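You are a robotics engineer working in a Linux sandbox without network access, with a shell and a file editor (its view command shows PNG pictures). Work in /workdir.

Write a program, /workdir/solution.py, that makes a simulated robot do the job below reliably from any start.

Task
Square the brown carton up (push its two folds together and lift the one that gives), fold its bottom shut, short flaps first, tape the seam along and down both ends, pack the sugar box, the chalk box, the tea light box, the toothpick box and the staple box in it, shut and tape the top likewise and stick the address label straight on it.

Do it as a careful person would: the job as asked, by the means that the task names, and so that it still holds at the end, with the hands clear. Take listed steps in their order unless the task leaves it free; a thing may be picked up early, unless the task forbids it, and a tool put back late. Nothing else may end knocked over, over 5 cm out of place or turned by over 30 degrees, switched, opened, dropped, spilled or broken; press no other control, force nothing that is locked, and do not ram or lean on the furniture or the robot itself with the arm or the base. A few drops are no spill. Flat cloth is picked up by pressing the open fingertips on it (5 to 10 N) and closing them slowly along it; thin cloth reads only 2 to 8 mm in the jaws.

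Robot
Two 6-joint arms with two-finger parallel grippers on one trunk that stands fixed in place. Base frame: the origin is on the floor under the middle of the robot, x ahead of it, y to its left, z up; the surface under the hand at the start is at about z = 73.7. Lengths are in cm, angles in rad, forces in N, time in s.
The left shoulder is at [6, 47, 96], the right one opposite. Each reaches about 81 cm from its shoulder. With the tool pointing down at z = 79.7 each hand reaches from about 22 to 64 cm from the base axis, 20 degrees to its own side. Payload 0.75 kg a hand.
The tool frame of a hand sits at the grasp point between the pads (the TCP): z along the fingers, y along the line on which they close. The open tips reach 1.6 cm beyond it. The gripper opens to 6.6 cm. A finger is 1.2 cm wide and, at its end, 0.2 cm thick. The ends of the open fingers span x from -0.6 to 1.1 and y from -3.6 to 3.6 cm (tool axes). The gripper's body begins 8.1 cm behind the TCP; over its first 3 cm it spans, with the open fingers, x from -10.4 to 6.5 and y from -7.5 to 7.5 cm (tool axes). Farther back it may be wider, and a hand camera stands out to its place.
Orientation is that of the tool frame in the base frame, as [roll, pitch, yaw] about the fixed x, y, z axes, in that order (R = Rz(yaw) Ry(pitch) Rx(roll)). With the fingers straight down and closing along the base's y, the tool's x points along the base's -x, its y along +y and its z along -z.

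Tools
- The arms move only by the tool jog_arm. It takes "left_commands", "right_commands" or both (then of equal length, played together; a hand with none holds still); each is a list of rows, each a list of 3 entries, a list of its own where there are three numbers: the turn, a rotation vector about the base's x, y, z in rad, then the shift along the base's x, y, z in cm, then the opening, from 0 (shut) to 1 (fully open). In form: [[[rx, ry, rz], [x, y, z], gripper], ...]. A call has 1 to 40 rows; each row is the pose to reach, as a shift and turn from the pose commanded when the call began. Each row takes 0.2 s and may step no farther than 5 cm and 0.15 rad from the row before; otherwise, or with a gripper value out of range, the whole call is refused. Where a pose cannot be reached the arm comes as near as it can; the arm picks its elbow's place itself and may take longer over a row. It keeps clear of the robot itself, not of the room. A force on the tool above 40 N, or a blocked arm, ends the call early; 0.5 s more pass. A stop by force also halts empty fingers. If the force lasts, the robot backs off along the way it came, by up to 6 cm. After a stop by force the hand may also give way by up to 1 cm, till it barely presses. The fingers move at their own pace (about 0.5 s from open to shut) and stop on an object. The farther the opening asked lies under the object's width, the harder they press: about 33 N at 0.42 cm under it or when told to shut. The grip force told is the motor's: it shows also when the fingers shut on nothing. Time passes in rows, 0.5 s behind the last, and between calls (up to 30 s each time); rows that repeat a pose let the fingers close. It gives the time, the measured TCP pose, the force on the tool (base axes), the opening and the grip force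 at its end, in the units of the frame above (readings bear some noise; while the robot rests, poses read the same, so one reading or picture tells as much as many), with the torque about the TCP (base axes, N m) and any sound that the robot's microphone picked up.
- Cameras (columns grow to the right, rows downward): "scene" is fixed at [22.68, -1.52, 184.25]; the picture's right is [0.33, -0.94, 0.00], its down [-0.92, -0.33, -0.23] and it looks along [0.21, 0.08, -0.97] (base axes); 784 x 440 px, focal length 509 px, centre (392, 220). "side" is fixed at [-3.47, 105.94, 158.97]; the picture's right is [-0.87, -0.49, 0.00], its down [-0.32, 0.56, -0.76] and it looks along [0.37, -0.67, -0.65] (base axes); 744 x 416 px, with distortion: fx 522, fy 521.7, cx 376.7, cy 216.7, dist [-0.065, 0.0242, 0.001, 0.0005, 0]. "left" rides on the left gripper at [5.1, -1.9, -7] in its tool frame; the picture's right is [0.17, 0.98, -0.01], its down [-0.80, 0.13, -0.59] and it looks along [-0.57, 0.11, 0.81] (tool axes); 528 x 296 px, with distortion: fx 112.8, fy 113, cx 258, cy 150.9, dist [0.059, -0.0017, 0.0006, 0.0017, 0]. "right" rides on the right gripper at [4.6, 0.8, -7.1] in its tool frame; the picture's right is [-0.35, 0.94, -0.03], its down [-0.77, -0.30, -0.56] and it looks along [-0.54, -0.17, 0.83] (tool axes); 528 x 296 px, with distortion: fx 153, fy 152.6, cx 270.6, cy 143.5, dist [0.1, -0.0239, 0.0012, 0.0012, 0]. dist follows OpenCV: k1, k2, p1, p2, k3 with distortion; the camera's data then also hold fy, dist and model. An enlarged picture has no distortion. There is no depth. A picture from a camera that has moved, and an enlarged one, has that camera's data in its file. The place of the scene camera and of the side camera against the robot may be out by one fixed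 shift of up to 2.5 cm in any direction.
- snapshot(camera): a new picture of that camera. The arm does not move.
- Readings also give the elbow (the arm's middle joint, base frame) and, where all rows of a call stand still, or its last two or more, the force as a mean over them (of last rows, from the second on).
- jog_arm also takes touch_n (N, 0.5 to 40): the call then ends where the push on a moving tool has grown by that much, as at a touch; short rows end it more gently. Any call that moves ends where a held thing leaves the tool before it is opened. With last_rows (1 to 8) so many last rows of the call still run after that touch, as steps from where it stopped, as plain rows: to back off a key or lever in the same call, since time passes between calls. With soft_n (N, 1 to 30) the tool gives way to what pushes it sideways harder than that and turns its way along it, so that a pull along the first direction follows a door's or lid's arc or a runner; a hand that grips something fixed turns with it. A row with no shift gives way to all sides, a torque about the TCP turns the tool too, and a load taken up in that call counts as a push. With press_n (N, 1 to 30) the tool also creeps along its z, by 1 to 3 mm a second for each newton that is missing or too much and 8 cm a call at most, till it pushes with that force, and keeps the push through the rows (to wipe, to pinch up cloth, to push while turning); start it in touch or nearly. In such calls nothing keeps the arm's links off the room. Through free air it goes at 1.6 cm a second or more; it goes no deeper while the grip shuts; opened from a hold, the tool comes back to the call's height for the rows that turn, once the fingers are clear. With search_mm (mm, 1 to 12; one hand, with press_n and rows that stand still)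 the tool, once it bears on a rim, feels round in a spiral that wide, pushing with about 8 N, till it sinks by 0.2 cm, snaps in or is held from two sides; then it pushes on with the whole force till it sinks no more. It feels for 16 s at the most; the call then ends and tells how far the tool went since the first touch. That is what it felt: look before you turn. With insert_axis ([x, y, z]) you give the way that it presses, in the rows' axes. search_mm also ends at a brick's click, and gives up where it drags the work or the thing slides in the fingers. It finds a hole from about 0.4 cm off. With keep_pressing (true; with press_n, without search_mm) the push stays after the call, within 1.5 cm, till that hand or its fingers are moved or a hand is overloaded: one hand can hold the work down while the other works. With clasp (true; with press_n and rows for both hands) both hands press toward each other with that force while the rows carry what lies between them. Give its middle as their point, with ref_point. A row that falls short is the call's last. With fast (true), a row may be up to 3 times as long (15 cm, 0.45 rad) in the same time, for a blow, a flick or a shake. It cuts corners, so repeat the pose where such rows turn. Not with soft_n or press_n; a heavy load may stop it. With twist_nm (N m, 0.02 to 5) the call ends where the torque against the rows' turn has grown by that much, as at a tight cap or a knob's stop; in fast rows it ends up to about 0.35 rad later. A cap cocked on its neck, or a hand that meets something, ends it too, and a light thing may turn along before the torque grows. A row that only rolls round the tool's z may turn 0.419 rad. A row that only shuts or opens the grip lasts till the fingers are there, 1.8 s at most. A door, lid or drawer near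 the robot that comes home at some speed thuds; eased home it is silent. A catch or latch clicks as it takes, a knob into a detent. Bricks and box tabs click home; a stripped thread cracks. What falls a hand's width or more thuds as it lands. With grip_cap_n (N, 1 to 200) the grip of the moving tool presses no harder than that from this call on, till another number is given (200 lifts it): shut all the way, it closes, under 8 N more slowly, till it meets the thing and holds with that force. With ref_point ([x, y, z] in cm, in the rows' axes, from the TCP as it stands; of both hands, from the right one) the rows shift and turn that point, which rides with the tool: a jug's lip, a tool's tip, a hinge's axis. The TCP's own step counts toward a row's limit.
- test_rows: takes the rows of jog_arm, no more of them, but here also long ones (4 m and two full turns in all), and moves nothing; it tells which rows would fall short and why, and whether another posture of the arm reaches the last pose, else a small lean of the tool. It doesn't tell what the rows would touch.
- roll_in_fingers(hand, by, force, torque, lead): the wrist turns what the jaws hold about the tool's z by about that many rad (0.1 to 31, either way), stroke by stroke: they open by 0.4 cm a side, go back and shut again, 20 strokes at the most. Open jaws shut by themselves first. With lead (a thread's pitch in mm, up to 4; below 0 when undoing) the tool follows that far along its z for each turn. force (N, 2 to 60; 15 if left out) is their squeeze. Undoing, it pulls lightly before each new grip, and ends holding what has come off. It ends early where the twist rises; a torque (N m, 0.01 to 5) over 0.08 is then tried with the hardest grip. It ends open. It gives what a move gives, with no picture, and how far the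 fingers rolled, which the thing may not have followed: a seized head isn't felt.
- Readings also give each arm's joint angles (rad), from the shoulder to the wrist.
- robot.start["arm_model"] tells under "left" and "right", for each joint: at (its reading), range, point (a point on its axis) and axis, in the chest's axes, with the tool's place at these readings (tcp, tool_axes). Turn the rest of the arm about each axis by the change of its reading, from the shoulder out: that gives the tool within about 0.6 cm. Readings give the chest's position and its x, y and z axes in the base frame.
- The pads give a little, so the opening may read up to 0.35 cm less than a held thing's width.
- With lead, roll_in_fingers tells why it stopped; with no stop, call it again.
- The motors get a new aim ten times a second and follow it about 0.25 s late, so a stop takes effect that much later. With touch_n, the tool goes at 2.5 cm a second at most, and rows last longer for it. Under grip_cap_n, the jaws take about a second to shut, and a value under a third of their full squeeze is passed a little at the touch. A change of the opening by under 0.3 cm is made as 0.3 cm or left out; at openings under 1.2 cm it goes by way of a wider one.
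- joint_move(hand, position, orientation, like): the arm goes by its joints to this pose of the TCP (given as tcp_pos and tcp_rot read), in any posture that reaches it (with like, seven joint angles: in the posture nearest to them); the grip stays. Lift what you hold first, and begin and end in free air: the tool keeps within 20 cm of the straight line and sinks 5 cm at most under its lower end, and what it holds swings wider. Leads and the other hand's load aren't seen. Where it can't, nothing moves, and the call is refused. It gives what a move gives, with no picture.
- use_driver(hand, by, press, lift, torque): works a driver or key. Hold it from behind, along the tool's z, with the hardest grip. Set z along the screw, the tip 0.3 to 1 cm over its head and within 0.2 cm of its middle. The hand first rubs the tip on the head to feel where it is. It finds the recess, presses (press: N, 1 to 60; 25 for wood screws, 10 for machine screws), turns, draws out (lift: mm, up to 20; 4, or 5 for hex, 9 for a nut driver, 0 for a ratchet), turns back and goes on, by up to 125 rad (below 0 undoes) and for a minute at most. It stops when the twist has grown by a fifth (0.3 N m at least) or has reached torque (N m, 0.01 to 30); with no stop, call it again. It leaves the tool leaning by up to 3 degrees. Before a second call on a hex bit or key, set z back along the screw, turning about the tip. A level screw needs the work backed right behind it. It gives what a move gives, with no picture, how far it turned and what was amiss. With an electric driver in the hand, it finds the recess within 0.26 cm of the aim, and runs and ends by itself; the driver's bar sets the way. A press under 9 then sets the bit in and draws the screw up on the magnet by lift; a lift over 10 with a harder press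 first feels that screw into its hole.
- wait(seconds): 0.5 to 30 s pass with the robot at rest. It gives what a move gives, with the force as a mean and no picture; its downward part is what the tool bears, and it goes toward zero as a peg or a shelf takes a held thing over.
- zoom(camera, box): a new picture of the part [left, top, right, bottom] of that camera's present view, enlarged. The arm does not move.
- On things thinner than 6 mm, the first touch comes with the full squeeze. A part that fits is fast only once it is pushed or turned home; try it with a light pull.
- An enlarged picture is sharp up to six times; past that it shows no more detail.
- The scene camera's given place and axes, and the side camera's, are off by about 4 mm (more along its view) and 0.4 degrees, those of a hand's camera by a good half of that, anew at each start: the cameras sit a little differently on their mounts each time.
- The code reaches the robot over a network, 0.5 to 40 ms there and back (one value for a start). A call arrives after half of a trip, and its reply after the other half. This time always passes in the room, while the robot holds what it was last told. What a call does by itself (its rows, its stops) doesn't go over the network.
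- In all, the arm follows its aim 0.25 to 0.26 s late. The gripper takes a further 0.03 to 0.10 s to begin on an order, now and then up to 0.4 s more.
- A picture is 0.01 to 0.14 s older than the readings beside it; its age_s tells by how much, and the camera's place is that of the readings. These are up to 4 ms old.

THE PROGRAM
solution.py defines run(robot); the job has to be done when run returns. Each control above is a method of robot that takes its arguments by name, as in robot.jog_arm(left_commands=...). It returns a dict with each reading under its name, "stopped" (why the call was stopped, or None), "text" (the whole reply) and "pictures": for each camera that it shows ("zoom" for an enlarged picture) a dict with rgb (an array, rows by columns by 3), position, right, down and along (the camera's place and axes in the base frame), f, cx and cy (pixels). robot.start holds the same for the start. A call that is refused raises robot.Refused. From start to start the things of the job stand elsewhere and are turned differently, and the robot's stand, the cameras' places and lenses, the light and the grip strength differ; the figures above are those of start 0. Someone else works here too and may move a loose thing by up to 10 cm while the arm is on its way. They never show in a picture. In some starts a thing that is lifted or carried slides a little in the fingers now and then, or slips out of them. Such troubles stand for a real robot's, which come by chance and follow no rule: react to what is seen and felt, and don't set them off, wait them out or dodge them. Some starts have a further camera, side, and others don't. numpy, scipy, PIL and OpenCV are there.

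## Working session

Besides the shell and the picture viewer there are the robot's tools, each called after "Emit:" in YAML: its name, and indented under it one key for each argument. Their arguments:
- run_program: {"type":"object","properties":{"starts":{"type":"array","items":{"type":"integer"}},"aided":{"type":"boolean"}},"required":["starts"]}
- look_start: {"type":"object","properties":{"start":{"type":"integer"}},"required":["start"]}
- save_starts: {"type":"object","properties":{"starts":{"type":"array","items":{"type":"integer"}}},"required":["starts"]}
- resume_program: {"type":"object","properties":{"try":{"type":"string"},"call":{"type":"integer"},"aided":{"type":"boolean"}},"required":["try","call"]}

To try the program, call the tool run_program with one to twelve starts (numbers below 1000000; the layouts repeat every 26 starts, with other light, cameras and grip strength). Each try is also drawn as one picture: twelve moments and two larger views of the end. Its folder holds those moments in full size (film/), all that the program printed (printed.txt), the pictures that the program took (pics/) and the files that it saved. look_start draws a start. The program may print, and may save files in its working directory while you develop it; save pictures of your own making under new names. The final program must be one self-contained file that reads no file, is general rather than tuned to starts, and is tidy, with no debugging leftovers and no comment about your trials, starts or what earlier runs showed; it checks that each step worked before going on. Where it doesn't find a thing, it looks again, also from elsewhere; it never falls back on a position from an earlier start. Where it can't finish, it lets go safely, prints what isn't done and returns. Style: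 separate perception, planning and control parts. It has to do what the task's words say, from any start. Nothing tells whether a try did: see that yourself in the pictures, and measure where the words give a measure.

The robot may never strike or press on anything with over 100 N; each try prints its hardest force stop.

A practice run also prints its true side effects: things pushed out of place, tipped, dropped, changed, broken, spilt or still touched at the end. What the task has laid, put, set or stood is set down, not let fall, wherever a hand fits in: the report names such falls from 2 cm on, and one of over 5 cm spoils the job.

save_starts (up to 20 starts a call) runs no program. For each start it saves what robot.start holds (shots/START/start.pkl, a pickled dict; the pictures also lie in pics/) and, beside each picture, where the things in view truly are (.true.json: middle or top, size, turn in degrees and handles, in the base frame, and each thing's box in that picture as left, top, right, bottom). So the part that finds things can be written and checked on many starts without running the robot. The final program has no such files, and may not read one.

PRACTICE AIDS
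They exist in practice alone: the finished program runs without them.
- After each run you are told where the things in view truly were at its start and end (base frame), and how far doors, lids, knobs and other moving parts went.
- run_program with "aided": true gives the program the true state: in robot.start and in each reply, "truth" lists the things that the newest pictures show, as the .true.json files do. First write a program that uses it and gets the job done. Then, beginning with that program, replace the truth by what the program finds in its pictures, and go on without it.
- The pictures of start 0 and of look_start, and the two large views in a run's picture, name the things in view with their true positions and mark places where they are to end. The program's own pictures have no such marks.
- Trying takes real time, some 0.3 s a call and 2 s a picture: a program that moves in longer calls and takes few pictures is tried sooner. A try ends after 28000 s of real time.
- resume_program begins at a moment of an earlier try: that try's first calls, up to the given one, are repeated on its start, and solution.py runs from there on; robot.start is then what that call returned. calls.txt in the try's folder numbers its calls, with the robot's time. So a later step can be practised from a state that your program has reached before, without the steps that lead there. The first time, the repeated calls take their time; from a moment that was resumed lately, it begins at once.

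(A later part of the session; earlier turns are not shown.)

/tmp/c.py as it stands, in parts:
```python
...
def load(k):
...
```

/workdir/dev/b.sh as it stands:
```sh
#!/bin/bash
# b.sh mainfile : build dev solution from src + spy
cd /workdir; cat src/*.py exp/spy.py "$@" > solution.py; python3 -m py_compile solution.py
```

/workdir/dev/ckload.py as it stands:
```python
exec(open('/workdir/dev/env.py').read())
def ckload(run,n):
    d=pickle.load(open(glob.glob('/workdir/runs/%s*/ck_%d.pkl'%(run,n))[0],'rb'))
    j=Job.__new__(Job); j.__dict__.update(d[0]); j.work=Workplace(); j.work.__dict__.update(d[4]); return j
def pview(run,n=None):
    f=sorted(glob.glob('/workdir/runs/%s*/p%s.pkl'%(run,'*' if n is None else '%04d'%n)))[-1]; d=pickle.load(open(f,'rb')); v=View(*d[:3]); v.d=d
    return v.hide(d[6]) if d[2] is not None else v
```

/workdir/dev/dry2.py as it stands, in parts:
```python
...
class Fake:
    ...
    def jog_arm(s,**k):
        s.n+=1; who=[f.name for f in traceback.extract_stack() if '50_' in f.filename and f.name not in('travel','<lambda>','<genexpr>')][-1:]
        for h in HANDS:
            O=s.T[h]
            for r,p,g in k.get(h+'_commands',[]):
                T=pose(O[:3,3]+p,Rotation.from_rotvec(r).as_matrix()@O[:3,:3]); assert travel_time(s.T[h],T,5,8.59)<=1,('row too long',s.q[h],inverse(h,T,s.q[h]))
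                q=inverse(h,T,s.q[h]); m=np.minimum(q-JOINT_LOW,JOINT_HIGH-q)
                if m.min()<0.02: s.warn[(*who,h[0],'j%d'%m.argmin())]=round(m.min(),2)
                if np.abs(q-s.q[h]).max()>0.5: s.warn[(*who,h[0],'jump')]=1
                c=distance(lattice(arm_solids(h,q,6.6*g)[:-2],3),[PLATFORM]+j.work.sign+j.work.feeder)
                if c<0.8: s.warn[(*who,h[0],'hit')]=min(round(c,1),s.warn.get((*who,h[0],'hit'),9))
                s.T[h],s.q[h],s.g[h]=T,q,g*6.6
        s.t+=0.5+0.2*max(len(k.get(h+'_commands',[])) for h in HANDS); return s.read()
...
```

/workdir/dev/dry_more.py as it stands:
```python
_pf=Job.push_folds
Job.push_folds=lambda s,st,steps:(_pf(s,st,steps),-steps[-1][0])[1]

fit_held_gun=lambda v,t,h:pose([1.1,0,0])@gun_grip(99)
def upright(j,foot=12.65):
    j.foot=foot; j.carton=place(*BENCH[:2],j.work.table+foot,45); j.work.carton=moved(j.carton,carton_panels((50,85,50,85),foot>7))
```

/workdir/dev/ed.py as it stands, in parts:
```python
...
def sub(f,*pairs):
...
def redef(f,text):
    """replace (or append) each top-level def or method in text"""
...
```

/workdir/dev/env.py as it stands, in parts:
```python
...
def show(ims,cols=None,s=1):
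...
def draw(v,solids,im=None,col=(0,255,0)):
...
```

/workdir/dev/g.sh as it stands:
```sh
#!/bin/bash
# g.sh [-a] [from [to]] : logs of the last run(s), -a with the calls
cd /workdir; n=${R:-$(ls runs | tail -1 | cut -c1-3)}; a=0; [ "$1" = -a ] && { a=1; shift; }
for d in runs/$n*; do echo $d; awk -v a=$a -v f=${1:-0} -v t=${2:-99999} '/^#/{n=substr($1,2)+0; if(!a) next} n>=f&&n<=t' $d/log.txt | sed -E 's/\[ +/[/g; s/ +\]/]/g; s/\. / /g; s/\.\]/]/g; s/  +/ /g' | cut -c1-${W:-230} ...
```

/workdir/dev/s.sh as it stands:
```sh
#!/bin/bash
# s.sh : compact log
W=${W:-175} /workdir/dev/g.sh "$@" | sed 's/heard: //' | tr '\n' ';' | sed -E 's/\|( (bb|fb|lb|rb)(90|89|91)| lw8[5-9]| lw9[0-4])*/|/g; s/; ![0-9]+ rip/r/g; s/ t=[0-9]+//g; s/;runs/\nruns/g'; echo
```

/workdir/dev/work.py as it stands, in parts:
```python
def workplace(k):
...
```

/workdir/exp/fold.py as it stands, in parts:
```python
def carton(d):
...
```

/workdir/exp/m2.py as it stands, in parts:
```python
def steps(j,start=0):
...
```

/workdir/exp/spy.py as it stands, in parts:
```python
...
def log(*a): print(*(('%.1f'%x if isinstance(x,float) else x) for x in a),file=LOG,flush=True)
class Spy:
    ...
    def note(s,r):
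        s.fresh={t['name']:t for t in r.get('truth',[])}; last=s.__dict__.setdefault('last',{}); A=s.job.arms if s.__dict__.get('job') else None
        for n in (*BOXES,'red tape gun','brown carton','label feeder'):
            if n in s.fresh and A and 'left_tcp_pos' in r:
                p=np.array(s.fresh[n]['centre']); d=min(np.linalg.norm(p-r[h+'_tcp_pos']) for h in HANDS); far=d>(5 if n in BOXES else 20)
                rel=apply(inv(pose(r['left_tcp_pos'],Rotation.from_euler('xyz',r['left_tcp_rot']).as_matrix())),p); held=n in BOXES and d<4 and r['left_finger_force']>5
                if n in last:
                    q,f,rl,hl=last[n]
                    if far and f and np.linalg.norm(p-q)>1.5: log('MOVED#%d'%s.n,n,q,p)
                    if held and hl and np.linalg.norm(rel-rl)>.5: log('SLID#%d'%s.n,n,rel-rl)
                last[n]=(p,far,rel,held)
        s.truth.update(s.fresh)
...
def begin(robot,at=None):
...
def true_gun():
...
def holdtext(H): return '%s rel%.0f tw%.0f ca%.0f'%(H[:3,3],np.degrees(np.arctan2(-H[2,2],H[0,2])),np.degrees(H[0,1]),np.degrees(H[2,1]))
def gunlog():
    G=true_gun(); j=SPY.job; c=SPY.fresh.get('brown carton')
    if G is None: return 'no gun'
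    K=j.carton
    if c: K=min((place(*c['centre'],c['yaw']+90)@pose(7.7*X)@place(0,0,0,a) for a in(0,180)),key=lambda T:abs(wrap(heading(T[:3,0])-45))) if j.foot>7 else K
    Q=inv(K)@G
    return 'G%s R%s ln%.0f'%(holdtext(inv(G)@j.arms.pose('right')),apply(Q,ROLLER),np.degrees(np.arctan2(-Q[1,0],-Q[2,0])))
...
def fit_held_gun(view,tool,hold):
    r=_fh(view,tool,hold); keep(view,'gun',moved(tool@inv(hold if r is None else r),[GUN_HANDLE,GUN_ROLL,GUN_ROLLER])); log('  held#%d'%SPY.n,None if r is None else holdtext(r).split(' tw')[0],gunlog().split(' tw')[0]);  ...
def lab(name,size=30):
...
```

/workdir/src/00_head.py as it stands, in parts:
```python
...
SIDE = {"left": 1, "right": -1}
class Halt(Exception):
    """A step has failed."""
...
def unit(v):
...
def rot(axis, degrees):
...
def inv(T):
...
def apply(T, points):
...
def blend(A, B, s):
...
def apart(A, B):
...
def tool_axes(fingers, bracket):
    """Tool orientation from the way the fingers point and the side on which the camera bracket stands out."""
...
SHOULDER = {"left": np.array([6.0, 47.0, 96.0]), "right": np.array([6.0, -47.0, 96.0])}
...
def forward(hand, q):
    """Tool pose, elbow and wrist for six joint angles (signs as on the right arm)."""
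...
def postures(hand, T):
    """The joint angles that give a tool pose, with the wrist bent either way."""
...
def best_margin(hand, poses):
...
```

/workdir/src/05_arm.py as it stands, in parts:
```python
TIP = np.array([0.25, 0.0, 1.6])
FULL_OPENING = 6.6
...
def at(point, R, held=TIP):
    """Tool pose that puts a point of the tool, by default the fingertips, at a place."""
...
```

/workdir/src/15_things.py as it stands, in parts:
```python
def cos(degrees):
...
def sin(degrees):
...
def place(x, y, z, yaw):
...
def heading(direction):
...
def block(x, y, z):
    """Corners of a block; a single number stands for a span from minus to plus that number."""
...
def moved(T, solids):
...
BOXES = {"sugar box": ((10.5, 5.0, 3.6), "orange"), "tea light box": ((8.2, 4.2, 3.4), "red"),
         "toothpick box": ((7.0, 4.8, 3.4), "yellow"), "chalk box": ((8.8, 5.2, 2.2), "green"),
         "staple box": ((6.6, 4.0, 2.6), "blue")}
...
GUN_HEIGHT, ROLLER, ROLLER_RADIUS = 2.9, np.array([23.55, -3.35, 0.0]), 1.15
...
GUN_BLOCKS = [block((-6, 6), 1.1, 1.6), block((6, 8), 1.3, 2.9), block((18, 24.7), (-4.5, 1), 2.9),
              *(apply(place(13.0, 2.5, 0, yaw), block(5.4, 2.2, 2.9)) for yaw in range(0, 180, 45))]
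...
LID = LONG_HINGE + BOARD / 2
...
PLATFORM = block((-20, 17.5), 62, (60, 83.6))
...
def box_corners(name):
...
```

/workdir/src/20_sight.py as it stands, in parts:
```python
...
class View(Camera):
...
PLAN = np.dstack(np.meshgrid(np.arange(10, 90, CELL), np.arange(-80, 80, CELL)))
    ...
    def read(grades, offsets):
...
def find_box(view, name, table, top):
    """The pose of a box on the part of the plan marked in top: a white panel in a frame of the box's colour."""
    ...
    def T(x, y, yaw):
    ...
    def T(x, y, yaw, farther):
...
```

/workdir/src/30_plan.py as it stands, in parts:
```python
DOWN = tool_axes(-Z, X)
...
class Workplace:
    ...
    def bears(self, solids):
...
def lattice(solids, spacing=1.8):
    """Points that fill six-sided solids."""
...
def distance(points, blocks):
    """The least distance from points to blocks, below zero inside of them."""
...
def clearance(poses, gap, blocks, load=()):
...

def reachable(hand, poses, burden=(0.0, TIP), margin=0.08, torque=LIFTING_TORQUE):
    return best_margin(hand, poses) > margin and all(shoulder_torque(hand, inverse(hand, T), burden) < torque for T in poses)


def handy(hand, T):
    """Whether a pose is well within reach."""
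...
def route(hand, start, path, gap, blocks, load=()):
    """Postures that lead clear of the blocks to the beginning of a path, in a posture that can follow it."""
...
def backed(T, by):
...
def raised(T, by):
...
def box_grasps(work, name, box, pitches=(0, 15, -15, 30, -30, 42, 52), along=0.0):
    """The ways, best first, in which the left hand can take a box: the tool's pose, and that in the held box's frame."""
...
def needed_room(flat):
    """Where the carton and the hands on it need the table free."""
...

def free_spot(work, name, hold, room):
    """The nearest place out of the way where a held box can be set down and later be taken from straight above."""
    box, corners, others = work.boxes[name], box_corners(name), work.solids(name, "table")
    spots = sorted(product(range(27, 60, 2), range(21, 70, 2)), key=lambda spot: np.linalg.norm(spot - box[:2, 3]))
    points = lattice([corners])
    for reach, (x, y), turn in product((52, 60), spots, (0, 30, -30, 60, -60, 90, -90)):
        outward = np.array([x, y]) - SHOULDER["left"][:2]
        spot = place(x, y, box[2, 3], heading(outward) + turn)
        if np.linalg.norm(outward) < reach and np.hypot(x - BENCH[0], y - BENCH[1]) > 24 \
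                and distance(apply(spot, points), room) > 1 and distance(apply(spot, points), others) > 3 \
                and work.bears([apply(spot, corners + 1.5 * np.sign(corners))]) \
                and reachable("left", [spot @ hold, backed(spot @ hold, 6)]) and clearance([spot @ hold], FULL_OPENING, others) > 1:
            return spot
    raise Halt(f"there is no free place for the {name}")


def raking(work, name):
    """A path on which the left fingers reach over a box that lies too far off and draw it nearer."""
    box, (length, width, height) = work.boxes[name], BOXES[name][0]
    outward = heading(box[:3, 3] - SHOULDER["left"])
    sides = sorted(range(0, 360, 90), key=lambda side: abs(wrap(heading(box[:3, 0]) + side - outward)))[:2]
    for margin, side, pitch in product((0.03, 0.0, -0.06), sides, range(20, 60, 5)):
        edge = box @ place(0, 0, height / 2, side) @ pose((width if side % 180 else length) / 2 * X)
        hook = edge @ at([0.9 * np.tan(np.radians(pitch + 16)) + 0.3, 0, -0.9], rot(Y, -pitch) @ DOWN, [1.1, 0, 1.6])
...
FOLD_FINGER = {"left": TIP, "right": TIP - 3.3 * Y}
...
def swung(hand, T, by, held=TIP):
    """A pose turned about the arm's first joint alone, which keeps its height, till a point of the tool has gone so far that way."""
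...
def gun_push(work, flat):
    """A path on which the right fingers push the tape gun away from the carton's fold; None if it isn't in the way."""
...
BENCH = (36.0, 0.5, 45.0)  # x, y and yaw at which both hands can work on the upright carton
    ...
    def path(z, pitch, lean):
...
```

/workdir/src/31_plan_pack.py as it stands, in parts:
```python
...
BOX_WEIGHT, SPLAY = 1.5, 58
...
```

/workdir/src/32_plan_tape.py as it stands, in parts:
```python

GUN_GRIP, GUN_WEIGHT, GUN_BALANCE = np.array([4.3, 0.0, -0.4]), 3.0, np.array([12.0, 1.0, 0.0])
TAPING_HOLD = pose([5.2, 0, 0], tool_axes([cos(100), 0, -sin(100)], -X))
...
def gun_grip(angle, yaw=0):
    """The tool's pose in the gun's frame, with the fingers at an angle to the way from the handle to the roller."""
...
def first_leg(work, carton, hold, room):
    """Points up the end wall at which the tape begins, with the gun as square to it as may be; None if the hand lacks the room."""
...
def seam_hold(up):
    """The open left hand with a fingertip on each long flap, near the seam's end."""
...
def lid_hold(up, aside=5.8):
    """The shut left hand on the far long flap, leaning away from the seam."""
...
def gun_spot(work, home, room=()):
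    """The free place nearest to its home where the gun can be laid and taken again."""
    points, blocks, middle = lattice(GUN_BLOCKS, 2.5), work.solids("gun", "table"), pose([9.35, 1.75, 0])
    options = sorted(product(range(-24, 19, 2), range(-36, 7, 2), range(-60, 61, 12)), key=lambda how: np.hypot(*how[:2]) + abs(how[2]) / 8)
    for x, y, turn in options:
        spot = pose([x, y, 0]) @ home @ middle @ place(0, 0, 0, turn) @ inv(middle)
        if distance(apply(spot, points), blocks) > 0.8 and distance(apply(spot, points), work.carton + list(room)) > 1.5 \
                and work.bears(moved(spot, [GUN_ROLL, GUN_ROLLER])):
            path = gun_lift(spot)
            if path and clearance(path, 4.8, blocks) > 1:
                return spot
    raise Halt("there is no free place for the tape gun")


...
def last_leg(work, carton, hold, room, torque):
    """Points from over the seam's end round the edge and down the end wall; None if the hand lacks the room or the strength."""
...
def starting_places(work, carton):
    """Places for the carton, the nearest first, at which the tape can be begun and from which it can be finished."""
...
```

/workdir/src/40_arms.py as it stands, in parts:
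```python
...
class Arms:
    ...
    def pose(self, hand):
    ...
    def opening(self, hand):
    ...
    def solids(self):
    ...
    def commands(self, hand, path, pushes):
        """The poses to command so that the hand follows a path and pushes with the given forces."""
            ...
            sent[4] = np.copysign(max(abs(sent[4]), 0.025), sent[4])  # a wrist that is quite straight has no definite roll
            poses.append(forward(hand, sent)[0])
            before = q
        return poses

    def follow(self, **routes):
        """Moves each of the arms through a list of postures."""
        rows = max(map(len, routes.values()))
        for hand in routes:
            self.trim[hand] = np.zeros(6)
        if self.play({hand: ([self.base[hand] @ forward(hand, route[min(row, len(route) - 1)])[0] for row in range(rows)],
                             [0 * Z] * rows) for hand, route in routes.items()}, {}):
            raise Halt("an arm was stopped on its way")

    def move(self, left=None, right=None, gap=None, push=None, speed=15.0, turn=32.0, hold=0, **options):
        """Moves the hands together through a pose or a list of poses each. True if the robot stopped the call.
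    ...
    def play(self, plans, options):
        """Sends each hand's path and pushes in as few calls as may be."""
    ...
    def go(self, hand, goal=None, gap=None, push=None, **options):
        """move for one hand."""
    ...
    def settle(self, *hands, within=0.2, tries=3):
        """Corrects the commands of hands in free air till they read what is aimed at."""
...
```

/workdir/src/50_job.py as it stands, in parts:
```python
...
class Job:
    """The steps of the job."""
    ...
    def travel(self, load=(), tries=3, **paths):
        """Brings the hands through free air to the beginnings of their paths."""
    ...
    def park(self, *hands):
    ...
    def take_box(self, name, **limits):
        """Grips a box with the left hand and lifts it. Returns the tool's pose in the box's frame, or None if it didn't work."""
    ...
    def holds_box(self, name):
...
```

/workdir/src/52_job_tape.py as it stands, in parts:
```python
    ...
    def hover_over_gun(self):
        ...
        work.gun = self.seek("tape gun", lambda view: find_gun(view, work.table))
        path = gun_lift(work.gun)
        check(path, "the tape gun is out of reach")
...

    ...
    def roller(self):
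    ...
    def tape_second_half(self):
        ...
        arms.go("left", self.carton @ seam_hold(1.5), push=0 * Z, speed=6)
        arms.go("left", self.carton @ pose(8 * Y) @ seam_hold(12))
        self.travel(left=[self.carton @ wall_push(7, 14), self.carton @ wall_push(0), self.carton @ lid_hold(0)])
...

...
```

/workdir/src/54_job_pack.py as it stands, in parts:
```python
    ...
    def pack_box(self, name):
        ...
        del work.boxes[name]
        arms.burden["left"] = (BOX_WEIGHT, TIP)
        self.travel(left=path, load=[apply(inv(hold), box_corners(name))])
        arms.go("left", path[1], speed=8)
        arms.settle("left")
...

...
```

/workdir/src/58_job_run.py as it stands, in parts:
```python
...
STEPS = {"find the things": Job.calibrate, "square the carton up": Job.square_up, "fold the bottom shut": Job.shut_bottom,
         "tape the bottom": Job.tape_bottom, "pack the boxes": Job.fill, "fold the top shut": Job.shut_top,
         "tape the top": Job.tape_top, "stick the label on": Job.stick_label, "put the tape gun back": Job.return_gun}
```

```bash
cd /workdir && cat > exp/m3.py <<'E'
def main(robot):
    j=begin(robot); A=j.arms; A.go('right',pose([24,-15,100],DOWN)); A.go('right',pose([24,-15,83],DOWN))
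    def rows(*xs):
        r=robot.jog_arm(right_commands=[[[0,0,0],[x,0,0],1] for x in xs]); log(xs,r['right_tcp_pos'],r['clock'],[l for l in r['text'].split('\n') if 'reach' in l or 'command' in l])
    rows(0); rows(-2,-4,-6,-8,-10,-8,-6,-4,-2,0); rows(0); rows(-2,-4,-6,-8,-10); rows(0); rows(2.5,5,7.5,10)
E
dev/b.sh exp/m3.py
```

```text
(no output)
```

Emit:
run_program:
  starts: [21]

```text
start 21: the program ran to its end; ended at 10 s after 10 calls; force stops 0; side effects: none; picture: runs/107_start21/film.png
truly, at the start (base frame, cm): sugar box middle [49.1, 11.1, 75.7], turned 82.0 degrees; brown carton inside top [45.0, -10.9, 81.7], turned -111.0 degrees; chalk box middle [58.6, 3.4, 75.0], turned -129.0 degrees; tea light box middle [44.2, 25.7, 75.6], turned 10.0 degrees; toothpick box middle [32.6, -6.5, 75.6], turned 31.0 degrees; staple box middle [53.4, 20.5, 75.2], turned -2.0 degrees; address label middle [36.5, -62.9, 81.4], turned -123.0 degrees; brown carton back bottom flap middle [35.4, -23.3, 75.0], turned to 0.0 degrees (shut 90.0, open 0.0); brown carton back wall middle [43.7, -26.5, 75.0], turned to 178.0 degrees (shut 90.0, open 0.0); brown carton left bottom flap middle [42.3, -6.6, 74.7], turned to 0.0 degrees (shut 90.0, open 0.0); brown carton front bottom flap middle [40.8, -9.3, 74.0], turned to 0.0 degrees (shut 90.0, open 0.0); brown carton left wall middle [50.2, -9.7, 74.7], turned to 2.0 degrees (shut 90.0, open 0.0); brown carton back top flap middle [51.9, -29.7, 75.0], turned to 0.0 degrees (shut 90.0, open 0.0); red tape gun middle [38.6, -46.0, 76.8], turned 31.0 degrees; brown carton front top flap middle [57.4, -15.7, 74.0], turned to 0.0 degrees (shut 90.0, open 0.0); brown carton left top flap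 middle [58.1, -12.8, 74.7], turned to 0.0 degrees (shut 90.0, open 0.0)
truly, at the end (base frame, cm): sugar box middle [49.1, 11.1, 75.7], turned 82.0 degrees; brown carton inside top [45.0, -10.9, 81.7], turned -111.0 degrees; chalk box middle [58.6, 3.4, 75.0], turned -129.0 degrees; tea light box middle [44.2, 25.7, 75.6], turned 10.0 degrees; toothpick box middle [32.6, -6.5, 75.6], turned 31.0 degrees; staple box middle [53.4, 20.5, 75.2], turned -2.0 degrees; address label middle [36.5, -62.9, 81.4], turned -123.0 degrees; brown carton back bottom flap middle [35.4, -23.3, 75.0], turned to 0.0 degrees (shut 90.0, open 0.0); brown carton right bottom flap middle [34.7, -26.2, 74.3], turned to -0.0 degrees (shut 90.0, open 0.0); brown carton front bottom flap middle [40.8, -9.3, 74.0], turned to 0.0 degrees (shut 90.0, open 0.0); brown carton left bottom flap middle [42.3, -6.6, 74.7], turned to 0.0 degrees (shut 90.0, open 0.0); brown carton back wall middle [43.7, -26.5, 75.0], turned to 178.0 degrees (shut 90.0, open 0.0); brown carton left wall middle [50.2, -9.7, 74.7], turned to 2.0 degrees (shut 90.0, open 0.0); brown carton back top flap middle [51.9, -29.7, 75.0], turned to 0.0 degrees (shut 90.0, open 0.0); brown carton front top flap middle [57.4, -15.7, 74.0], turned to 0.0 degrees (shut 90.0, open 0.0); brown carton left top flap middle [58.1, -12.8, 74.7], turned to 0.0 degrees (shut 90.0, open 0.0)
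truly, parts that move: brown carton back bottom flap turns from 90 (shut) to 0 (open) degrees: 0 at the start, 0 to 0 on the way, 0 at the end; brown carton back wall turns from 90 (shut) to 0 (open) degrees: 178 at the start, 178 to 178 on the way, 178 at the end; brown carton left bottom flap turns from 90 (shut) to 0 (open) degrees: 0 at the start, 0 to 0 on the way, 0 at the end; brown carton front bottom flap turns from 90 (shut) to 0 (open) degrees: 0 at the start, 0 to 0 on the way, 0 at the end; brown carton left wall turns from 90 (shut) to 0 (open) degrees: 2 at the start, 2 to 2 on the way, 2 at the end; brown carton back top flap turns from 90 (shut) to 0 (open) degrees: 0 at the start, 0 to 0 on the way, 0 at the end; brown carton front top flap turns from 90 (shut) to 0 (open) degrees: 0 at the start, 0 to 0 on the way, 0 at the end; brown carton left top flap turns from 90 (shut) to 0 (open) degrees: 0 at the start, 0 to 0 on the way, 0 at the end
```

```bash
cd /workdir && W=600 dev/g.sh
```

```text
runs/107_start21
(0,) [23.95, -14.92, 82.99] 5.5 []
(-2, -4, -6, -8, -10, -8, -6, -4, -2, 0) [19.65, -15.24, 82.42] 6.6 ["right hand out of reach, approached as far as the arm can: row 3 (row 3: the arm would meet the robot's body; short by 1.1 cm and 0.0 rad)"]
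(0,) [19.65, -15.24, 82.42] 7.3 []
(-2, -4, -6, -8, -10) [19.65, -15.24, 82.43] 8.0 ["right hand out of reach, approached as far as the arm can: row 1 (row 1: the arm would meet the robot's body; short by 2.0 cm and 0.0 rad)"]
(0,) [19.65, -15.24, 82.43] 8.7 []
(2.5, 5, 7.5, 10) [28.77, -15.4, 82.73] 10.1 []
```

```bash
cd /workdir && cat dev/work.py | head -20; python3 - <<'E'
exec(open('dev/ckload.py').read()); exec(open('dev/work.py').read())
j=ckload('106_start21',64); w=j.work; v=pview('106_start21'); t=v.d[3]
fs=sorted(glob.glob('runs/106_start21/p0*.pkl')); v=pview('106_start21',int(fs[-2][-8:-4]))
w.boxes={n:find_box(v,n,w.table,w.top) for n in BOXES}
g,h=next(box_grasps(w,'chalk box',w.boxes['chalk box'])); print(h)
c=PLAN[w.top>0]; hull=cv2.convexHull(c.astype('f4')); hull=cv2.approxPolyDP(hull,1.5,True)[:,0]; print(hull.tolist())
show([draw(v,needed_room(j.flat)+[np.c_[hull,np.full(len(hull),w.table)]])],s=.5)
E
```

```text
def workplace(k):
    f='/tmp/wp%d.pkl'%k
    if os.path.exists(f): d,F=pickle.load(open(f,'rb')); w=Workplace(); w.__dict__.update(d); return w,F
    t=truth(k); i=t['brown carton inside']; F=place(*apply(place(*i['top'],i['yaw']),[7.5,4.45,-7.85]),i['yaw']+90); w=Workplace(); w.table=z=F[2,3]
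    w.boxes={n:place(*t[n]['centre'],t[n]['yaw']) for n in BOXES}; w.carton=[apply(F,FLAT_CARTON)]
    w.label=place(*t['address label']['centre'],t['address label']['yaw']+90); w.feeder=[apply(w.label,FEEDER)]
    v=View(loadpic(glob.glob('/workdir/shots/%d/pics/*scene.png'%k)[0]))
    w.top=outline_mask([PLAN[(cv2.morphologyEx((v.plan(v.colour['table']*(v.light>.85),z)>.5).astype('u1'),cv2.MORPH_OPEN,np.ones((15,15)))>0)&(PLAN[...,0]>21)]]); w.sign=find_sign(v,z,w.top>outline_mask([apply(T,box_corners(n)*1.8) for n,T in w.boxes.items()]))
    g=t.get('red tape gun'); w.gun=place(*g['handles'][0],g['yaw']) if g else find_gun(v,z)
    if w.gun is None: print('(no gun %d)'%k); w.gun=F@place(-5,-33,2.9,0)
    pickle.dump((w.__dict__,F),open(f,'wb')); return w,F
[[-1.    0.    0.    0.25]
 [ 0.    1.    0.    0.  ]
 [ 0.    0.   -1.    1.05]
 [ 0.    0.    0.    1.  ]]
[[89.75, 39.75], [35.0, 49.25], [19.25, -31.0], [18.25, -73.0], [57.25, -80.0], [75.0, -80.0], [89.75, -3.25]]
```

View /workdir/view/a.png

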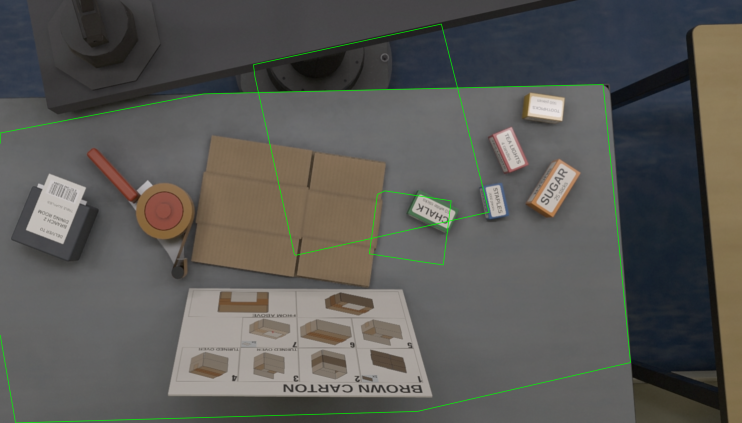

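```bash
cd /workdir && python3 - <<'E'
exec(open('dev/ed.py').read())
redef('src/30_plan.py','''
def free_spot(work, name, hold, room):
    """The nearest place out of the way where a held box can be set down and later be taken from straight above."""
    box, corners, others = work.boxes[name], box_corners(name), work.solids(name, "table")
    finger_room = [apply(T, block(2.5, 5.2, 2)) for other, T in work.boxes.items() if other != name]
    spots = sorted(product(range(27, 62, 2), range(21, 70, 2)), key=lambda spot: np.linalg.norm(spot - box[:2, 3]))
    points = lattice([corners])
    for (reach, spacing), (x, y), turn in product(((52, 3), (52, 1.2), (60, 1.2)), spots, (0, 30, -30, 60, -60, 90, -90)):
        outward = np.array([x, y]) - SHOULDER["left"][:2]
        spot = place(x, y, box[2, 3], heading(outward) + turn)
        if np.linalg.norm(outward) < reach and np.hypot(x - BENCH[0], y - BENCH[1]) > 24 \\
                and all(distance(apply(spot, points), solids) > gap for solids, gap in ((room, 1), (others, spacing), (finger_room, 0))) \\
                and work.bears([apply(spot, corners + 1.5 * np.sign(corners))]) \\
                and reachable("left", [spot @ hold, backed(spot @ hold, 6)]) and clearance([spot @ hold], FULL_OPENING, others) > 1:
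            return spot
    raise Halt(f"there is no free place for the {name}")

def off_fold(hand, flat, start):
    """The pose from which a hand comes to its fold: by a swing of the arm, unless the fold lies along that."""
    away = SIDE[hand] * 1.6 * flat[:3, 1]
    swing = swung(hand, start, away, FOLD_FINGER[hand])
    return swing if apart(swing, start) < 4 else pose(away) @ start
''')
redef('src/40_arms.py','''
    def follow(self, **routes):
        """Moves each of the arms through a list of postures."""
        rows = max(map(len, routes.values()))
        for hand in routes:
            self.trim[hand] = np.zeros(6)
        if self.play({hand: ([self.base[hand] @ forward(hand, route[min(row, len(route) - 1)])[0] for row in range(rows)],
                             [0 * Z] * rows) for hand, route in routes.items()}, {}):
            raise Halt("an arm was stopped on its way")
''')
sub('src/40_arms.py',("poses.append(forward(hand, sent)[0])","poses.append(off_platform(forward(hand, sent)[0], round(max(self.gap[hand], self.opening(hand))), self.contact[hand]))"))
sub('src/30_plan.py',('''def reachable(''','''def off_platform(T, gap, pivot):
    """A pose tilted about a point of the tool, if need be, till the hand is clear of the robot's platform."""
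    tilted = (at(apply(T, pivot), rot(Y, angle) @ T[:3, :3], pivot) for angle in range(13))
    return next((T for T in tilted if clearance([T], gap, [PLATFORM]) > 0.4), T)


def reachable('''))
redef('src/50_job.py','''
    def carry_box(self, name, hold, path):
        """Brings a held box to the beginning of a path. False if it slipped out."""
        try:
            self.travel(left=path, load=[apply(inv(hold), box_corners(name))])
        except Halt:
            if self.holds_box(name):
                raise
        return self.holds_box(name)

    def set_box_aside(self, name, room):
        """Takes a box, or first draws it within reach, and sets it down on a free spot."""
        arms, work = self.arms, self.work
        _, hold = next(box_grasps(work, name, work.boxes[name]), (None, None))
        if hold is None:
            path, arms.gap["left"] = raking(work, name), 3.0
            self.travel(left=path)
            arms.settle("left")
            arms.go("left", path[1:] + [raised(blend(path[2], path[1], 0.1), 6)], speed=6)
            return False
        spot = free_spot(work, name, hold, room)
        hold = self.take_box(name)
        if hold is None or not self.carry_box(name, hold, [raised(spot @ hold, 4.5), spot @ hold]):
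            return False
        slipped = arms.go("left", raised(spot @ hold, 0.1), speed=6)
        arms.go("left", gap=FULL_OPENING, hold=2)
        arms.go("left", backed(spot @ hold, 6), grip_cap_n=200)
        work.boxes[name] = spot
        return not slipped
''')
sub('src/54_job_pack.py',('''        arms.burden["left"] = (BOX_WEIGHT, TIP)
        self.travel(left=path, load=[apply(inv(hold), box_corners(name))])
''','''        if not self.carry_box(name, hold, path):
            return False
        arms.burden["left"] = (BOX_WEIGHT, TIP)
'''))
sub('exp/spy.py',("                    if far and f and np.linalg.norm(p-q)>1.5:","                    if far and f and np.linalg.norm(p-q)>1.5 and (n not in BOXES or n in s.job.work.boxes) and not any(x.name=='set_box_aside' and 'blend' in (x.line or '') for x in traceback.extract_stack()):"),
("d<4 and r['left_finger_force']>5","d<4 and r['left_finger_force']>5 and r['left_opening']>2"),
("log('  held#%d'%SPY.n,None if r is None else holdtext(r).split(' tw')[0],gunlog().split(' tw')[0]); return r","""G=true_gun()
    if r is None or G is not None and (np.linalg.norm(apply(G,ROLLER)-apply(tool@inv(r),ROLLER))>1.1 or apart(r,TAPING_HOLD)>1.3): log('  held#%d'%SPY.n,None if r is None else holdtext(r).split(' tw')[0],gunlog().split(' R')[0])
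    return r"""))
open('exp/spy.py','a').write('''
_pf=Job.push_folds
def _pf2(s,st,steps):
    w=_pf(s,st,steps)
    if steps[-1][0]<50: log('w',w)
    return w
Job.push_folds=_pf2
''')
sub('dev/s.sh',("s/; ![0-9]+ rip/r/g;","s/; ![0-9]+ rip/r/g; s/; ![0-9]+ snap/S/g; s/CK //g; s/<run_path>.//g; s/[(]'([a-z_<>]+)', [0-9]+[)],?/\\1/g;".replace("'","\\x27")))
E
python3 dev/dry2.py 'j.square_up();j.stand_up()' 3 21 23 0 2 10 2>&1 | cut -c1-250; cat dev/dry_more.py
```

```text
3 42 calls 117s square_up/l/jump=1 stand_up/r/jump=1
21 70 calls 178s set_box_aside/l/j1=-0.04
23 47 calls 113s
0 38 calls 95s
2 42 calls 116s
10 48 calls 113s
_pf=Job.push_folds
Job.push_folds=lambda s,st,steps:(_pf(s,st,steps),-steps[-1][0])[1]

fit_held_gun=lambda v,t,h:pose([1.1,0,0])@gun_grip(99)
def upright(j,foot=12.65):
    j.foot=foot; j.carton=place(*BENCH[:2],j.work.table+foot,45); j.work.carton=moved(j.carton,carton_panels((50,85,50,85),foot>7))
```

```bash
cd /workdir && sed -i "s/if np.abs(q-s.q\[h\]).max()>0.5: s.warn\[(\*who,h\[0\],'jump')\]=1/if np.abs(q-s.q[h]).max()>0.5: s.warn[(*who,h[0],'jump#%d'%s.n)]=(s.q[h][3:],q[3:])/" dev/dry2.py && python3 dev/dry2.py 'j.square_up();print(r.n);j.stand_up()' 3 2>&1 | cut -c1-450; python3 - <<'E'
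import os,re
s=open('/workdir/dev/dry_more.py').read()
s+='''
Job.look_over_table=lambda s:s.park()
Job.seek=lambda s,name,find:{'tape gun':s.work.gun,'label':s.work.label,**s.work.boxes}[name]
fit_lying_gun=lambda v,g:g; fit_label=lambda v,g:g
def whole(j):
    for f in list(STEPS.values())[1:]: f(j)
'''
open('/workdir/dev/dry_more.py','w').write(s)
E
(python3 dev/dry2.py 'whole(j)' $(seq 0 12) > /tmp/d1.txt 2>&1 &  python3 dev/dry2.py 'whole(j)' $(seq 13 25) > /tmp/d2.txt 2>&1; wait); cat /tmp/d1.txt /tmp/d2.txt | sed -E 's/[0-9]+ calls [0-9]+s//; s/array//g; s/  +/ /g' | cut -c1-330
```

```text
32
3 42 calls 117s square_up/l/jump#28=(array([-1.34,  0.21, -0.05]), array([-0.8 ,  0.24, -0.6 ])) stand_up/r/jump#36=(array([-1.87,  0.21,  2.06]), array([-1.28,  0.21,  1.48]))
0 fold_long_flaps/l/hit=0.7
1 lift_gun/r/hit=0.6 fold_long_flaps/l/hit=0.7
2 fold_long_flaps/l/hit=0.7
3 square_up/l/jump#28=(([-1.34, 0.21, -0.05]), ([-0.8 , 0.24, -0.6 ])) stand_up/r/jump#36=(([-1.87, 0.21, 2.06]), ([-1.28, 0.21, 1.48])) fold_long_flaps/l/hit=0.7
4 fold_long_flaps/l/hit=0.7
5 fold_long_flaps/l/hit=0.7
6 fold_long_flaps/l/hit=0.7
7 fold_long_flaps/l/hit=0.7 push_carton/l/hit=0.8
8 grip_flaps/l/hit=0.7 grip_flaps/r/hit=0.6 fold_long_flaps/l/hit=0.7 push_carton/l/hit=0.8 fetch_label/r/hit=0.5
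9 lift_gun/r/hit=-0.8 fold_long_flaps/l/hit=0.7
10 fold_long_flaps/l/hit=0.7 tape_first_half/l/j5=-0.11 tape_second_half/l/j5=-0.22 tape_second_half/l/jump#354=(([-0.14, -0.03, 3.28]), ([0.37, 0.04, 2.76]))
11 fold_long_flaps/l/hit=0.7
12 lift_gun/r/hit=0.4 fold_long_flaps/l/hit=0.7
13 lift_gun/r/hit=-1.2 fold_long_flaps/l/hit=0.7
14 fold_long_flaps/l/hit=0.7
15 fold_long_flaps/l/hit=0.7
16 set_box_aside/l/hit=0.8 fold_long_flaps/l/hit=0.7 fetch_label/r/hit=0.8
17 fold_long_flaps/l/hit=0.7
18 set_box_aside/l/j1=0.02 fold_long_flaps/l/hit=0.7
19 take_box/l/hit=0.8 fold_long_flaps/l/hit=0.7
20 fold_long_flaps/l/hit=0.7
FAIL [('whole', 12), ('tape_top', 697), ('tape_seam', 563), ('first', 77)] Halt: there is no place where the carton can be taped
21 set_box_aside/l/j1=-0.04 lift_gun/r/hit=-1.4 fold_long_flaps/l/hit=0.7
22 lift_gun/r/hit=0.5 fold_long_flaps/l/hit=0.7
23 fold_long_flaps/l/hit=0.7
24 fold_long_flaps/l/hit=0.7
25 fold_long_flaps/l/hit=0.7
```

```bash
cd /workdir && cat > /tmp/a.py <<'E'
exec(open('/workdir/dev/env.py').read()); exec(open('/workdir/dev/work.py').read())
w,F=workplace(21); w.boxes={}; print(w.table,w.sign[0][[0,2]]); j=pickle.load(open(glob.glob('/workdir/runs/106_start21/ck_64.pkl')[0],'rb'))[4]; print(j['sign'][0][[0,2]],j['table'])
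C=place(36,.5,w.table+5.45,45); print(first_leg(w,C,TAPING_HOLD,1.5))
body, others = lattice([block(8, 11, LID)], 3), w.solids("carton", "table", "gun")
for curve in (0,-.3,-.6,-1):
  for far in (10,13,16,19):
    g=C @ pose(rot(Z, curve * far / 2) @ (-far * Y), rot(Z, curve * far)); print(curve,far,'%.1f %.1f'%(distance(apply(g,body),others),clearance([g@lid_hold(0)],0.,others)),int(reachable("left", [g @ lid_hold(3), g @ lid_hold(-2, 2)])),[int(bool(last_leg(w,g,TAPING_HOLD,1.5,t))) for t in (10.2,10.8)],end=' | ')
  print()
for k in (9,13,21,1,12):
    w,F=workplace(k); print(k,w.gun[:3,3],[(a,y,round(clearance([w.gun@gun_grip(a,y)],4.8,w.solids('gun','table','carton')),1),int(handy('right',w.gun@gun_grip(a,y)))) for a in (100,80,60) for y in (0,)],[round(clearance([w.gun@gun_grip(80)],4.8,[b]),1) for b in w.feeder+w.sign])
w,F=workplace(10)
for foot in (12.65,5.45):
    C=place(36,.5,w.table+foot,45); w.boxes={}; S=next(starting_places(w,C)); print(S[:3,3],heading(S[:3,0]),postures('left',S@seam_hold(10)),postures('left',S@seam_hold(0)))
E
python3 /tmp/a.py | sed 's/np.float64//g'
```

```text
73.85000000000001 [[ 57.44 -42.36  73.85]
 [ 67.14   0.4   73.85]]
[[ 56.87 -42.35  73.85]
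 [ 66.5    0.12  73.85]] 73.85036483346107
None
0 10 8.4 19.3 1 [0, 0] | 0 13 5.8 20.2 1 [0, 0] | 0 16 3.3 17.6 1 [0, 0] | 0 19 0.8 15.2 0 [1, 1] | 
-0.3 10 8.5 19.9 1 [0, 0] | -0.3 13 6.0 19.2 1 [0, 0] | -0.3 16 3.6 16.6 1 [0, 0] | -0.3 19 1.3 14.1 0 [1, 1] | 
-0.6 10 8.6 20.5 1 [0, 0] | -0.6 13 6.3 18.3 1 [0, 0] | -0.6 16 4.1 15.7 1 [0, 1] | -0.6 19 1.9 13.2 0 [0, 1] | 
-1 10 8.9 20.2 1 [0, 0] | -1 13 6.8 17.2 1 [0, 0] | -1 16 4.9 14.6 0 [0, 0] | -1 19 3.1 12.1 0 [0, 0] | 
9 [ 39.67 -40.07  76.95] [(100, 0, (-1.0), 0), (80, 0, (-0.8), 1), (60, 0, (-0.9), 0)] [(-0.8), (28.7)]
13 [ 35.98 -33.04  77.15] [(100, 0, (0.9), 0), (80, 0, (1.0), 1), (60, 0, (0.8), 0)] [(1.0), (31.0)]
21 [ 31.5 -52.2  76.8] [(100, 0, (2.2), 1), (80, 0, (2.0), 1), (60, 0, (1.4), 1)] [(2.0), (20.0)]
1 [ 32.3 -23.8  77.2] [(100, 0, (2.0), 1), (80, 0, (2.7), 1), (60, 0, (2.7), 1)] [(2.7), (31.4)]
12 [ 42.63 -32.4   77.85] [(100, 0, (0.1), 0), (80, 0, (0.1), 0), (60, 0, (0.5), 0)] [(0.1), (41.6)]
[36.   0.5 87.2] 45.0 [array([-0.97, -0.05,  1.89, -0.28,  0.54, -2.76]), array([-0.97, -0.05,  1.89,  2.86, -0.54,  0.38])] [array([-0.97,  0.1 ,  2.08, -0.65,  0.23, -2.36]), array([-0.97,  0.1 ,  2.08,  2.49, -0.23,  0.78])]
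[36.   0.5 80. ] 52.0 [array([-1.05,  0.05,  2.04,  0.01,  0.27,  3.13]), array([-1.05,  0.05,  2.04, -3.14, -0.27, -0.01])] [array([-1.05,  0.27,  2.15,  3.11,  0.06,  0.03]), array([-1.05,  0.27,  2.15, -0.03, -0.06, -3.12])]
```

```bash
cd /workdir && cat > /tmp/a.py <<'E'
exec(open('/workdir/dev/env.py').read()); exec(open('/workdir/dev/work.py').read())
w,F=workplace(21); w.boxes={}
body, others = lattice([block(8, 11, LID)], 3), w.solids("carton", "table", "gun")
for t in (73.0,):
 w.table=t
 print('rows x 41..53, cols y 0..-22, yaws 25 35 45 52 59')
 for x in range(41,54,2):
  o=''
  for yaw in (25,35,45,52,59):
    for y in range(0,-23,-2):
      g=place(x,y,t+5.45,yaw); L=[g @ lid_hold(3), g @ lid_hold(-2, 2)]
      o+='.' if not last_leg(w,g,TAPING_HOLD,1.5,10.8) else 's' if distance(apply(g,body),others)<1.2 else '#' if reachable('left',L) else 'l' if reachable('left',L,torque=11) else 'L'
    o+=' '
  print(x,o)
 print('start: rows x 34..42, cols y -2..12')
 for x in range(34,43,2):
  print(x,' '.join(''.join('#' if first_leg(w,place(x,y,t+5.45,yaw),TAPING_HOLD,2.5) else '+' if first_leg(w,place(x,y,t+5.45,yaw),TAPING_HOLD,1.5) else '.' for y in range(-2,13,2)) for yaw in (25,35,45,52,59)))
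print(sorted((round(distance(np.array([[50,-13,76.]]),workplace(k)[0].sign),1),k) for k in range(26))[:6])
E
python3 /tmp/a.py | sed 's/np.float64//g'
```

```text
rows x 41..53, cols y 0..-22, yaws 25 35 45 52 59
41 ............ ............ ............ ............ ............ 
43 .........LLL ............ ............ ............ ............ 
45 .........LLL ............ ............ ............ ............ 
47 .........LLL .......LLLLL ............ ............ ............ 
49 ..........ss .......sssss ............ ............ ............ 
51 ..........ss .......sssss .....sssssss ............ ............ 
53 ..........ss ........ssss .....sssssss ...sssssssss ............ 
start: rows x 34..42, cols y -2..12
34 ######## ######## .+++#### ........ ........
36 ######## ######## ......++ ........ ........
38 ######## .++##### ........ ........ ........
40 ######## .....++# ........ ........ ........
42 ######## ........ ........ ........ ........
[((13.9), 21), ((14.1), 5), ((15.2), 8), ((17.2), 24), ((17.3), 6), ((18.4), 2)]
```

```bash
cd /workdir && python3 - <<'E'
exec(open('dev/ed.py').read())
redef('src/32_plan_tape.py','''
def lid_hold(carton, up, aside=5.8):
    """The shut left hand on the far long flap, leaning away from the seam and, the farther off the carton is, toward its shoulder."""
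    slant = np.interp(np.linalg.norm((carton[:3, 3] - SHOULDER["left"])[:2]), [69, 75], [34, 48])
    return carton @ at([aside, 1 + aside, LID + up], rot(Y, 23 + slant / 2) @ tool_axes([0, -sin(slant), -cos(slant)], Z), [1.1, 0, 1.6])

def finishing_place(work, carton, hold):
    """The nearest place to which the carton can be pushed so that the gun reaches down its second end; None if there is none."""
    body, others = lattice([block(8, 11, LID)], 3), work.solids("carton", "table", "gun")
    goals = [carton @ pose(rot(Z, curve * far / 2) @ (-far * Y), rot(Z, curve * far)) for curve in (0, -0.3, 0.3, -0.6) for far in range(2, 25)]
    goals = [goal for goal in goals if distance(apply(goal, body), others) > 1.2 and clearance([lid_hold(goal, 0)], 0.0, others) > 1
             and reachable("left", [lid_hold(goal, 3), lid_hold(goal, -2, 2)])]
    return next((goal for torque, goal in product((10.2, 10.5, 10.8), goals) if last_leg(work, goal, hold, 1.5, torque)), None)

def starting_places(work, carton):
    """Places for the carton, the nearest first, at which the tape can be begun and from which it can be finished."""
    places = [place(x, y, carton[2, 3], yaw) for x, y, yaw in product((36, 38), (0.5, 3, 5.5, 8), (45, 40, 35, 52, 59))]
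    for T in [carton] + sorted(places, key=lambda T: apart(T, carton)):
        if first_leg(work, T, TAPING_HOLD, 1.5 if T is carton else 2.5) and finishing_place(work, T, TAPING_HOLD) is not None:
            yield T

def seam_hold(carton, up):
    """The open left hand with a fingertip on each long flap, near the seam's end."""
    def held(slope, up):
        return carton @ at([0, 7.5, LID + up], rot(Z, -22) @ tool_axes([0, -cos(slope), -sin(slope)], -Z), [-0.6, 0, 1.6])

    return held(max((45, 53, 61, 37), key=lambda slope: min(0.1, best_margin("left", [held(slope, z) for z in (12, 5, -1.5)]))), up)

def gun_lift(work, gun):
    """The right hand's path from the handle of the lying gun up to where the gun hangs free; None if it is out of reach."""
    blocks = work.solids("gun", "table")
    paths = [[raised(gun @ gun_grip(tilt, yaw, roll * (up == 0)), up) for tilt, up in ((angle, 0), (60, 12), (60, 26))]
             for roll, angle, yaw in product((0, 8, -8), (80, 60), (0, 6, -6, 12, -12))]
    paths = [path for path in paths if reachable("right", path, (GUN_WEIGHT / 2, TIP)) and handy("right", path[0])]
    return max(paths, key=lambda path: min(0.8, clearance(path[:1], GUN_GAP, blocks)), default=None)
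''')
import re
f='src/52_job_tape.py'; s=open(f).read()
s=re.sub(r'((?:self\.)?carton|goal) @ (lid_hold|seam_hold)\(',r'\2(\1, ',s)
s=s.replace('self.carton @ pose(8 * Y) @ seam_hold(12)','pose(8 * self.carton[:3, 1]) @ seam_hold(self.carton, 12)')
open(f,'w').write(s)
E
cat > /tmp/a.py <<'E'
exec(open('/workdir/dev/env.py').read()); exec(open('/workdir/dev/work.py').read())
for k in range(26):
    w,F=workplace(k); G=w.gun; p=gun_push(w,F); o=[]
    for g in [G]+([pose(p[2][:3,3]-p[1][:3,3]-2.5*unit(p[2][:3,3]-p[1][:3,3]))@G] if p else []):
        o.append([round(float(clearance([g@pose([dx,0,0])@gun_grip(80)],gap,w.feeder)),1) for gap,dx in((4.8,0),(3.4,0),(2,0))]+[round(float(distance(lattice(moved(g,GUN_BLOCKS[:1])),w.feeder)),1)])
    if o[-1][0]<1.2: print(k,o,apply(inv(g),apply(w.label,[2.5,0,0])))
E
python3 /tmp/a.py
```

```text
1 [[2.7, 3.3, 3.4, 6.1], [0.4, 1.1, 1.8, 3.8]] [ 10.09 -10.78   4.6 ]
6 [[0.9, 1.4, 2.0, 3.0]] [ -1.06 -12.08   4.65]
9 [[-0.8, -0.5, 0.2, 2.1]] [ 6.24 -9.54  4.65]
12 [[0.1, 0.7, 1.4, 3.4]] [  8.13 -11.86   4.55]
13 [[1.0, 1.5, 2.1, 4.3], [-1.1, -0.9, -0.4, 1.3]] [ 3.52 -9.91  4.65]
21 [[2.0, 2.3, 2.3, 5.6], [-0.7, -0.4, -0.2, 1.6]] [  0.7  -10.08   4.6 ]
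22 [[4.6, 4.6, 4.6, 8.8], [0.4, 1.1, 1.7, 3.6]] [  7.49 -11.32   4.6 ]
24 [[0.7, 1.1, 1.7, 4.1]] [ -0.04 -13.26   4.65]
```

```bash
cd /workdir && python3 - <<'E'
exec(open('dev/ed.py').read())
redef('src/32_plan_tape.py','''
def gun_grip(angle, yaw=0, aside=0.0):
    """The tool's pose in the gun's frame, with the fingers at an angle to the way from the handle to the roller."""
    return pose(GUN_GRIP + aside * Y, rot(X, -8 * aside) @ rot(Z, yaw) @ tool_axes([cos(angle), 0, -sin(angle)], -X))

def gun_lift(work, gun):
    """The right hand's path from the handle of the lying gun up to where the gun hangs free; None if it is out of reach."""
    def path(aside, angle, yaw):
        return [gun @ gun_grip(angle, yaw, aside), *(raised(gun @ pose(2 * aside * Y) @ gun_grip(60, yaw), up) for up in (12, 26))]

    paths = [path(*how) for how in product((0, 0.9, -0.9), (80, 60), (0, 6, -6, 12, -12))]
    paths = [path for path in paths if reachable("right", path, (GUN_WEIGHT / 2, TIP)) and handy("right", path[0])]
    return max(paths, key=lambda path: min(0.6, clearance(path[:1], GUN_GAP, work.solids("gun", "table"))), default=None)
''')
sub('src/32_plan_tape.py',("gun_lift(spot)","gun_lift(work, spot)"),("clearance(path, 4.8, blocks) > 1","clearance(path, GUN_GAP, blocks) > 0.5"),("GUN_GRIP, GUN_WEIGHT, GUN_BALANCE = np.array([4.3, 0.0, -0.4]), 3.0,","GUN_GRIP, GUN_GAP, GUN_WEIGHT, GUN_BALANCE = np.array([4.3, 0.0, -0.4]), 4.8, 3.0,"))
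sub('src/52_job_tape.py',("gun_lift(work.gun)","gun_lift(work, work.gun)"),("gun_lift(spot)","gun_lift(self.work, spot)"),("= 4.8","= GUN_GAP"),("gap=4.8","gap=GUN_GAP"))
sub('dev/dry2.py',("c<0.8","c<0.3"))
open('dev/all.sh','w').write('''#!/bin/bash
cd /workdir; (python3 dev/dry2.py "$1" $(seq 0 12) > /tmp/d1.txt 2>&1 &  python3 dev/dry2.py "$1" $(seq 13 25) > /tmp/d2.txt 2>&1; wait); cat /tmp/d1.txt /tmp/d2.txt | sed -E 's/ [0-9]+ calls [0-9]+s//; s/array//g; s/  +/ /g' | cut -c1-300 | tr '\\n' ';'
''')
E
chmod +x dev/all.sh; dev/all.sh 'whole(j);m=pose([9.35,1.75,0]);d=apart(j.work.gun@m,j.gun_home@m);a=heading((inv(j.gun_home)@j.work.gun)[:3,0]);(d>2.5 or abs(a)>15) and print("gun %.1f %d"%(d,a))'
```

```text
0 lift_gun/r/hit=0.3;1;2;3 square_up/l/jump#28=(([-1.34, 0.21, -0.05]), ([-0.8 , 0.24, -0.6 ])) stand_up/r/jump#36=(([-1.87, 0.21, 2.06]), ([-1.28, 0.21, 1.48]));gun 4.5 -24;4;5;6;7;8;9;10 tape_first_half/l/j5=-0.11 tape_second_half/l/j5=-0.22 tape_second_half/l/jump#354=(([-0.14, -0.02, 3.28]), ([0.37, 0.04, 2.76]));11;12;13 lift_gun/r/hit=0.1;14;15;16;17;18 set_box_aside/l/j1=0.02;19;20;21 set_box_aside/l/j1=-0.04 lift_gun/r/hit=-0.2;22;23;24;25;
```

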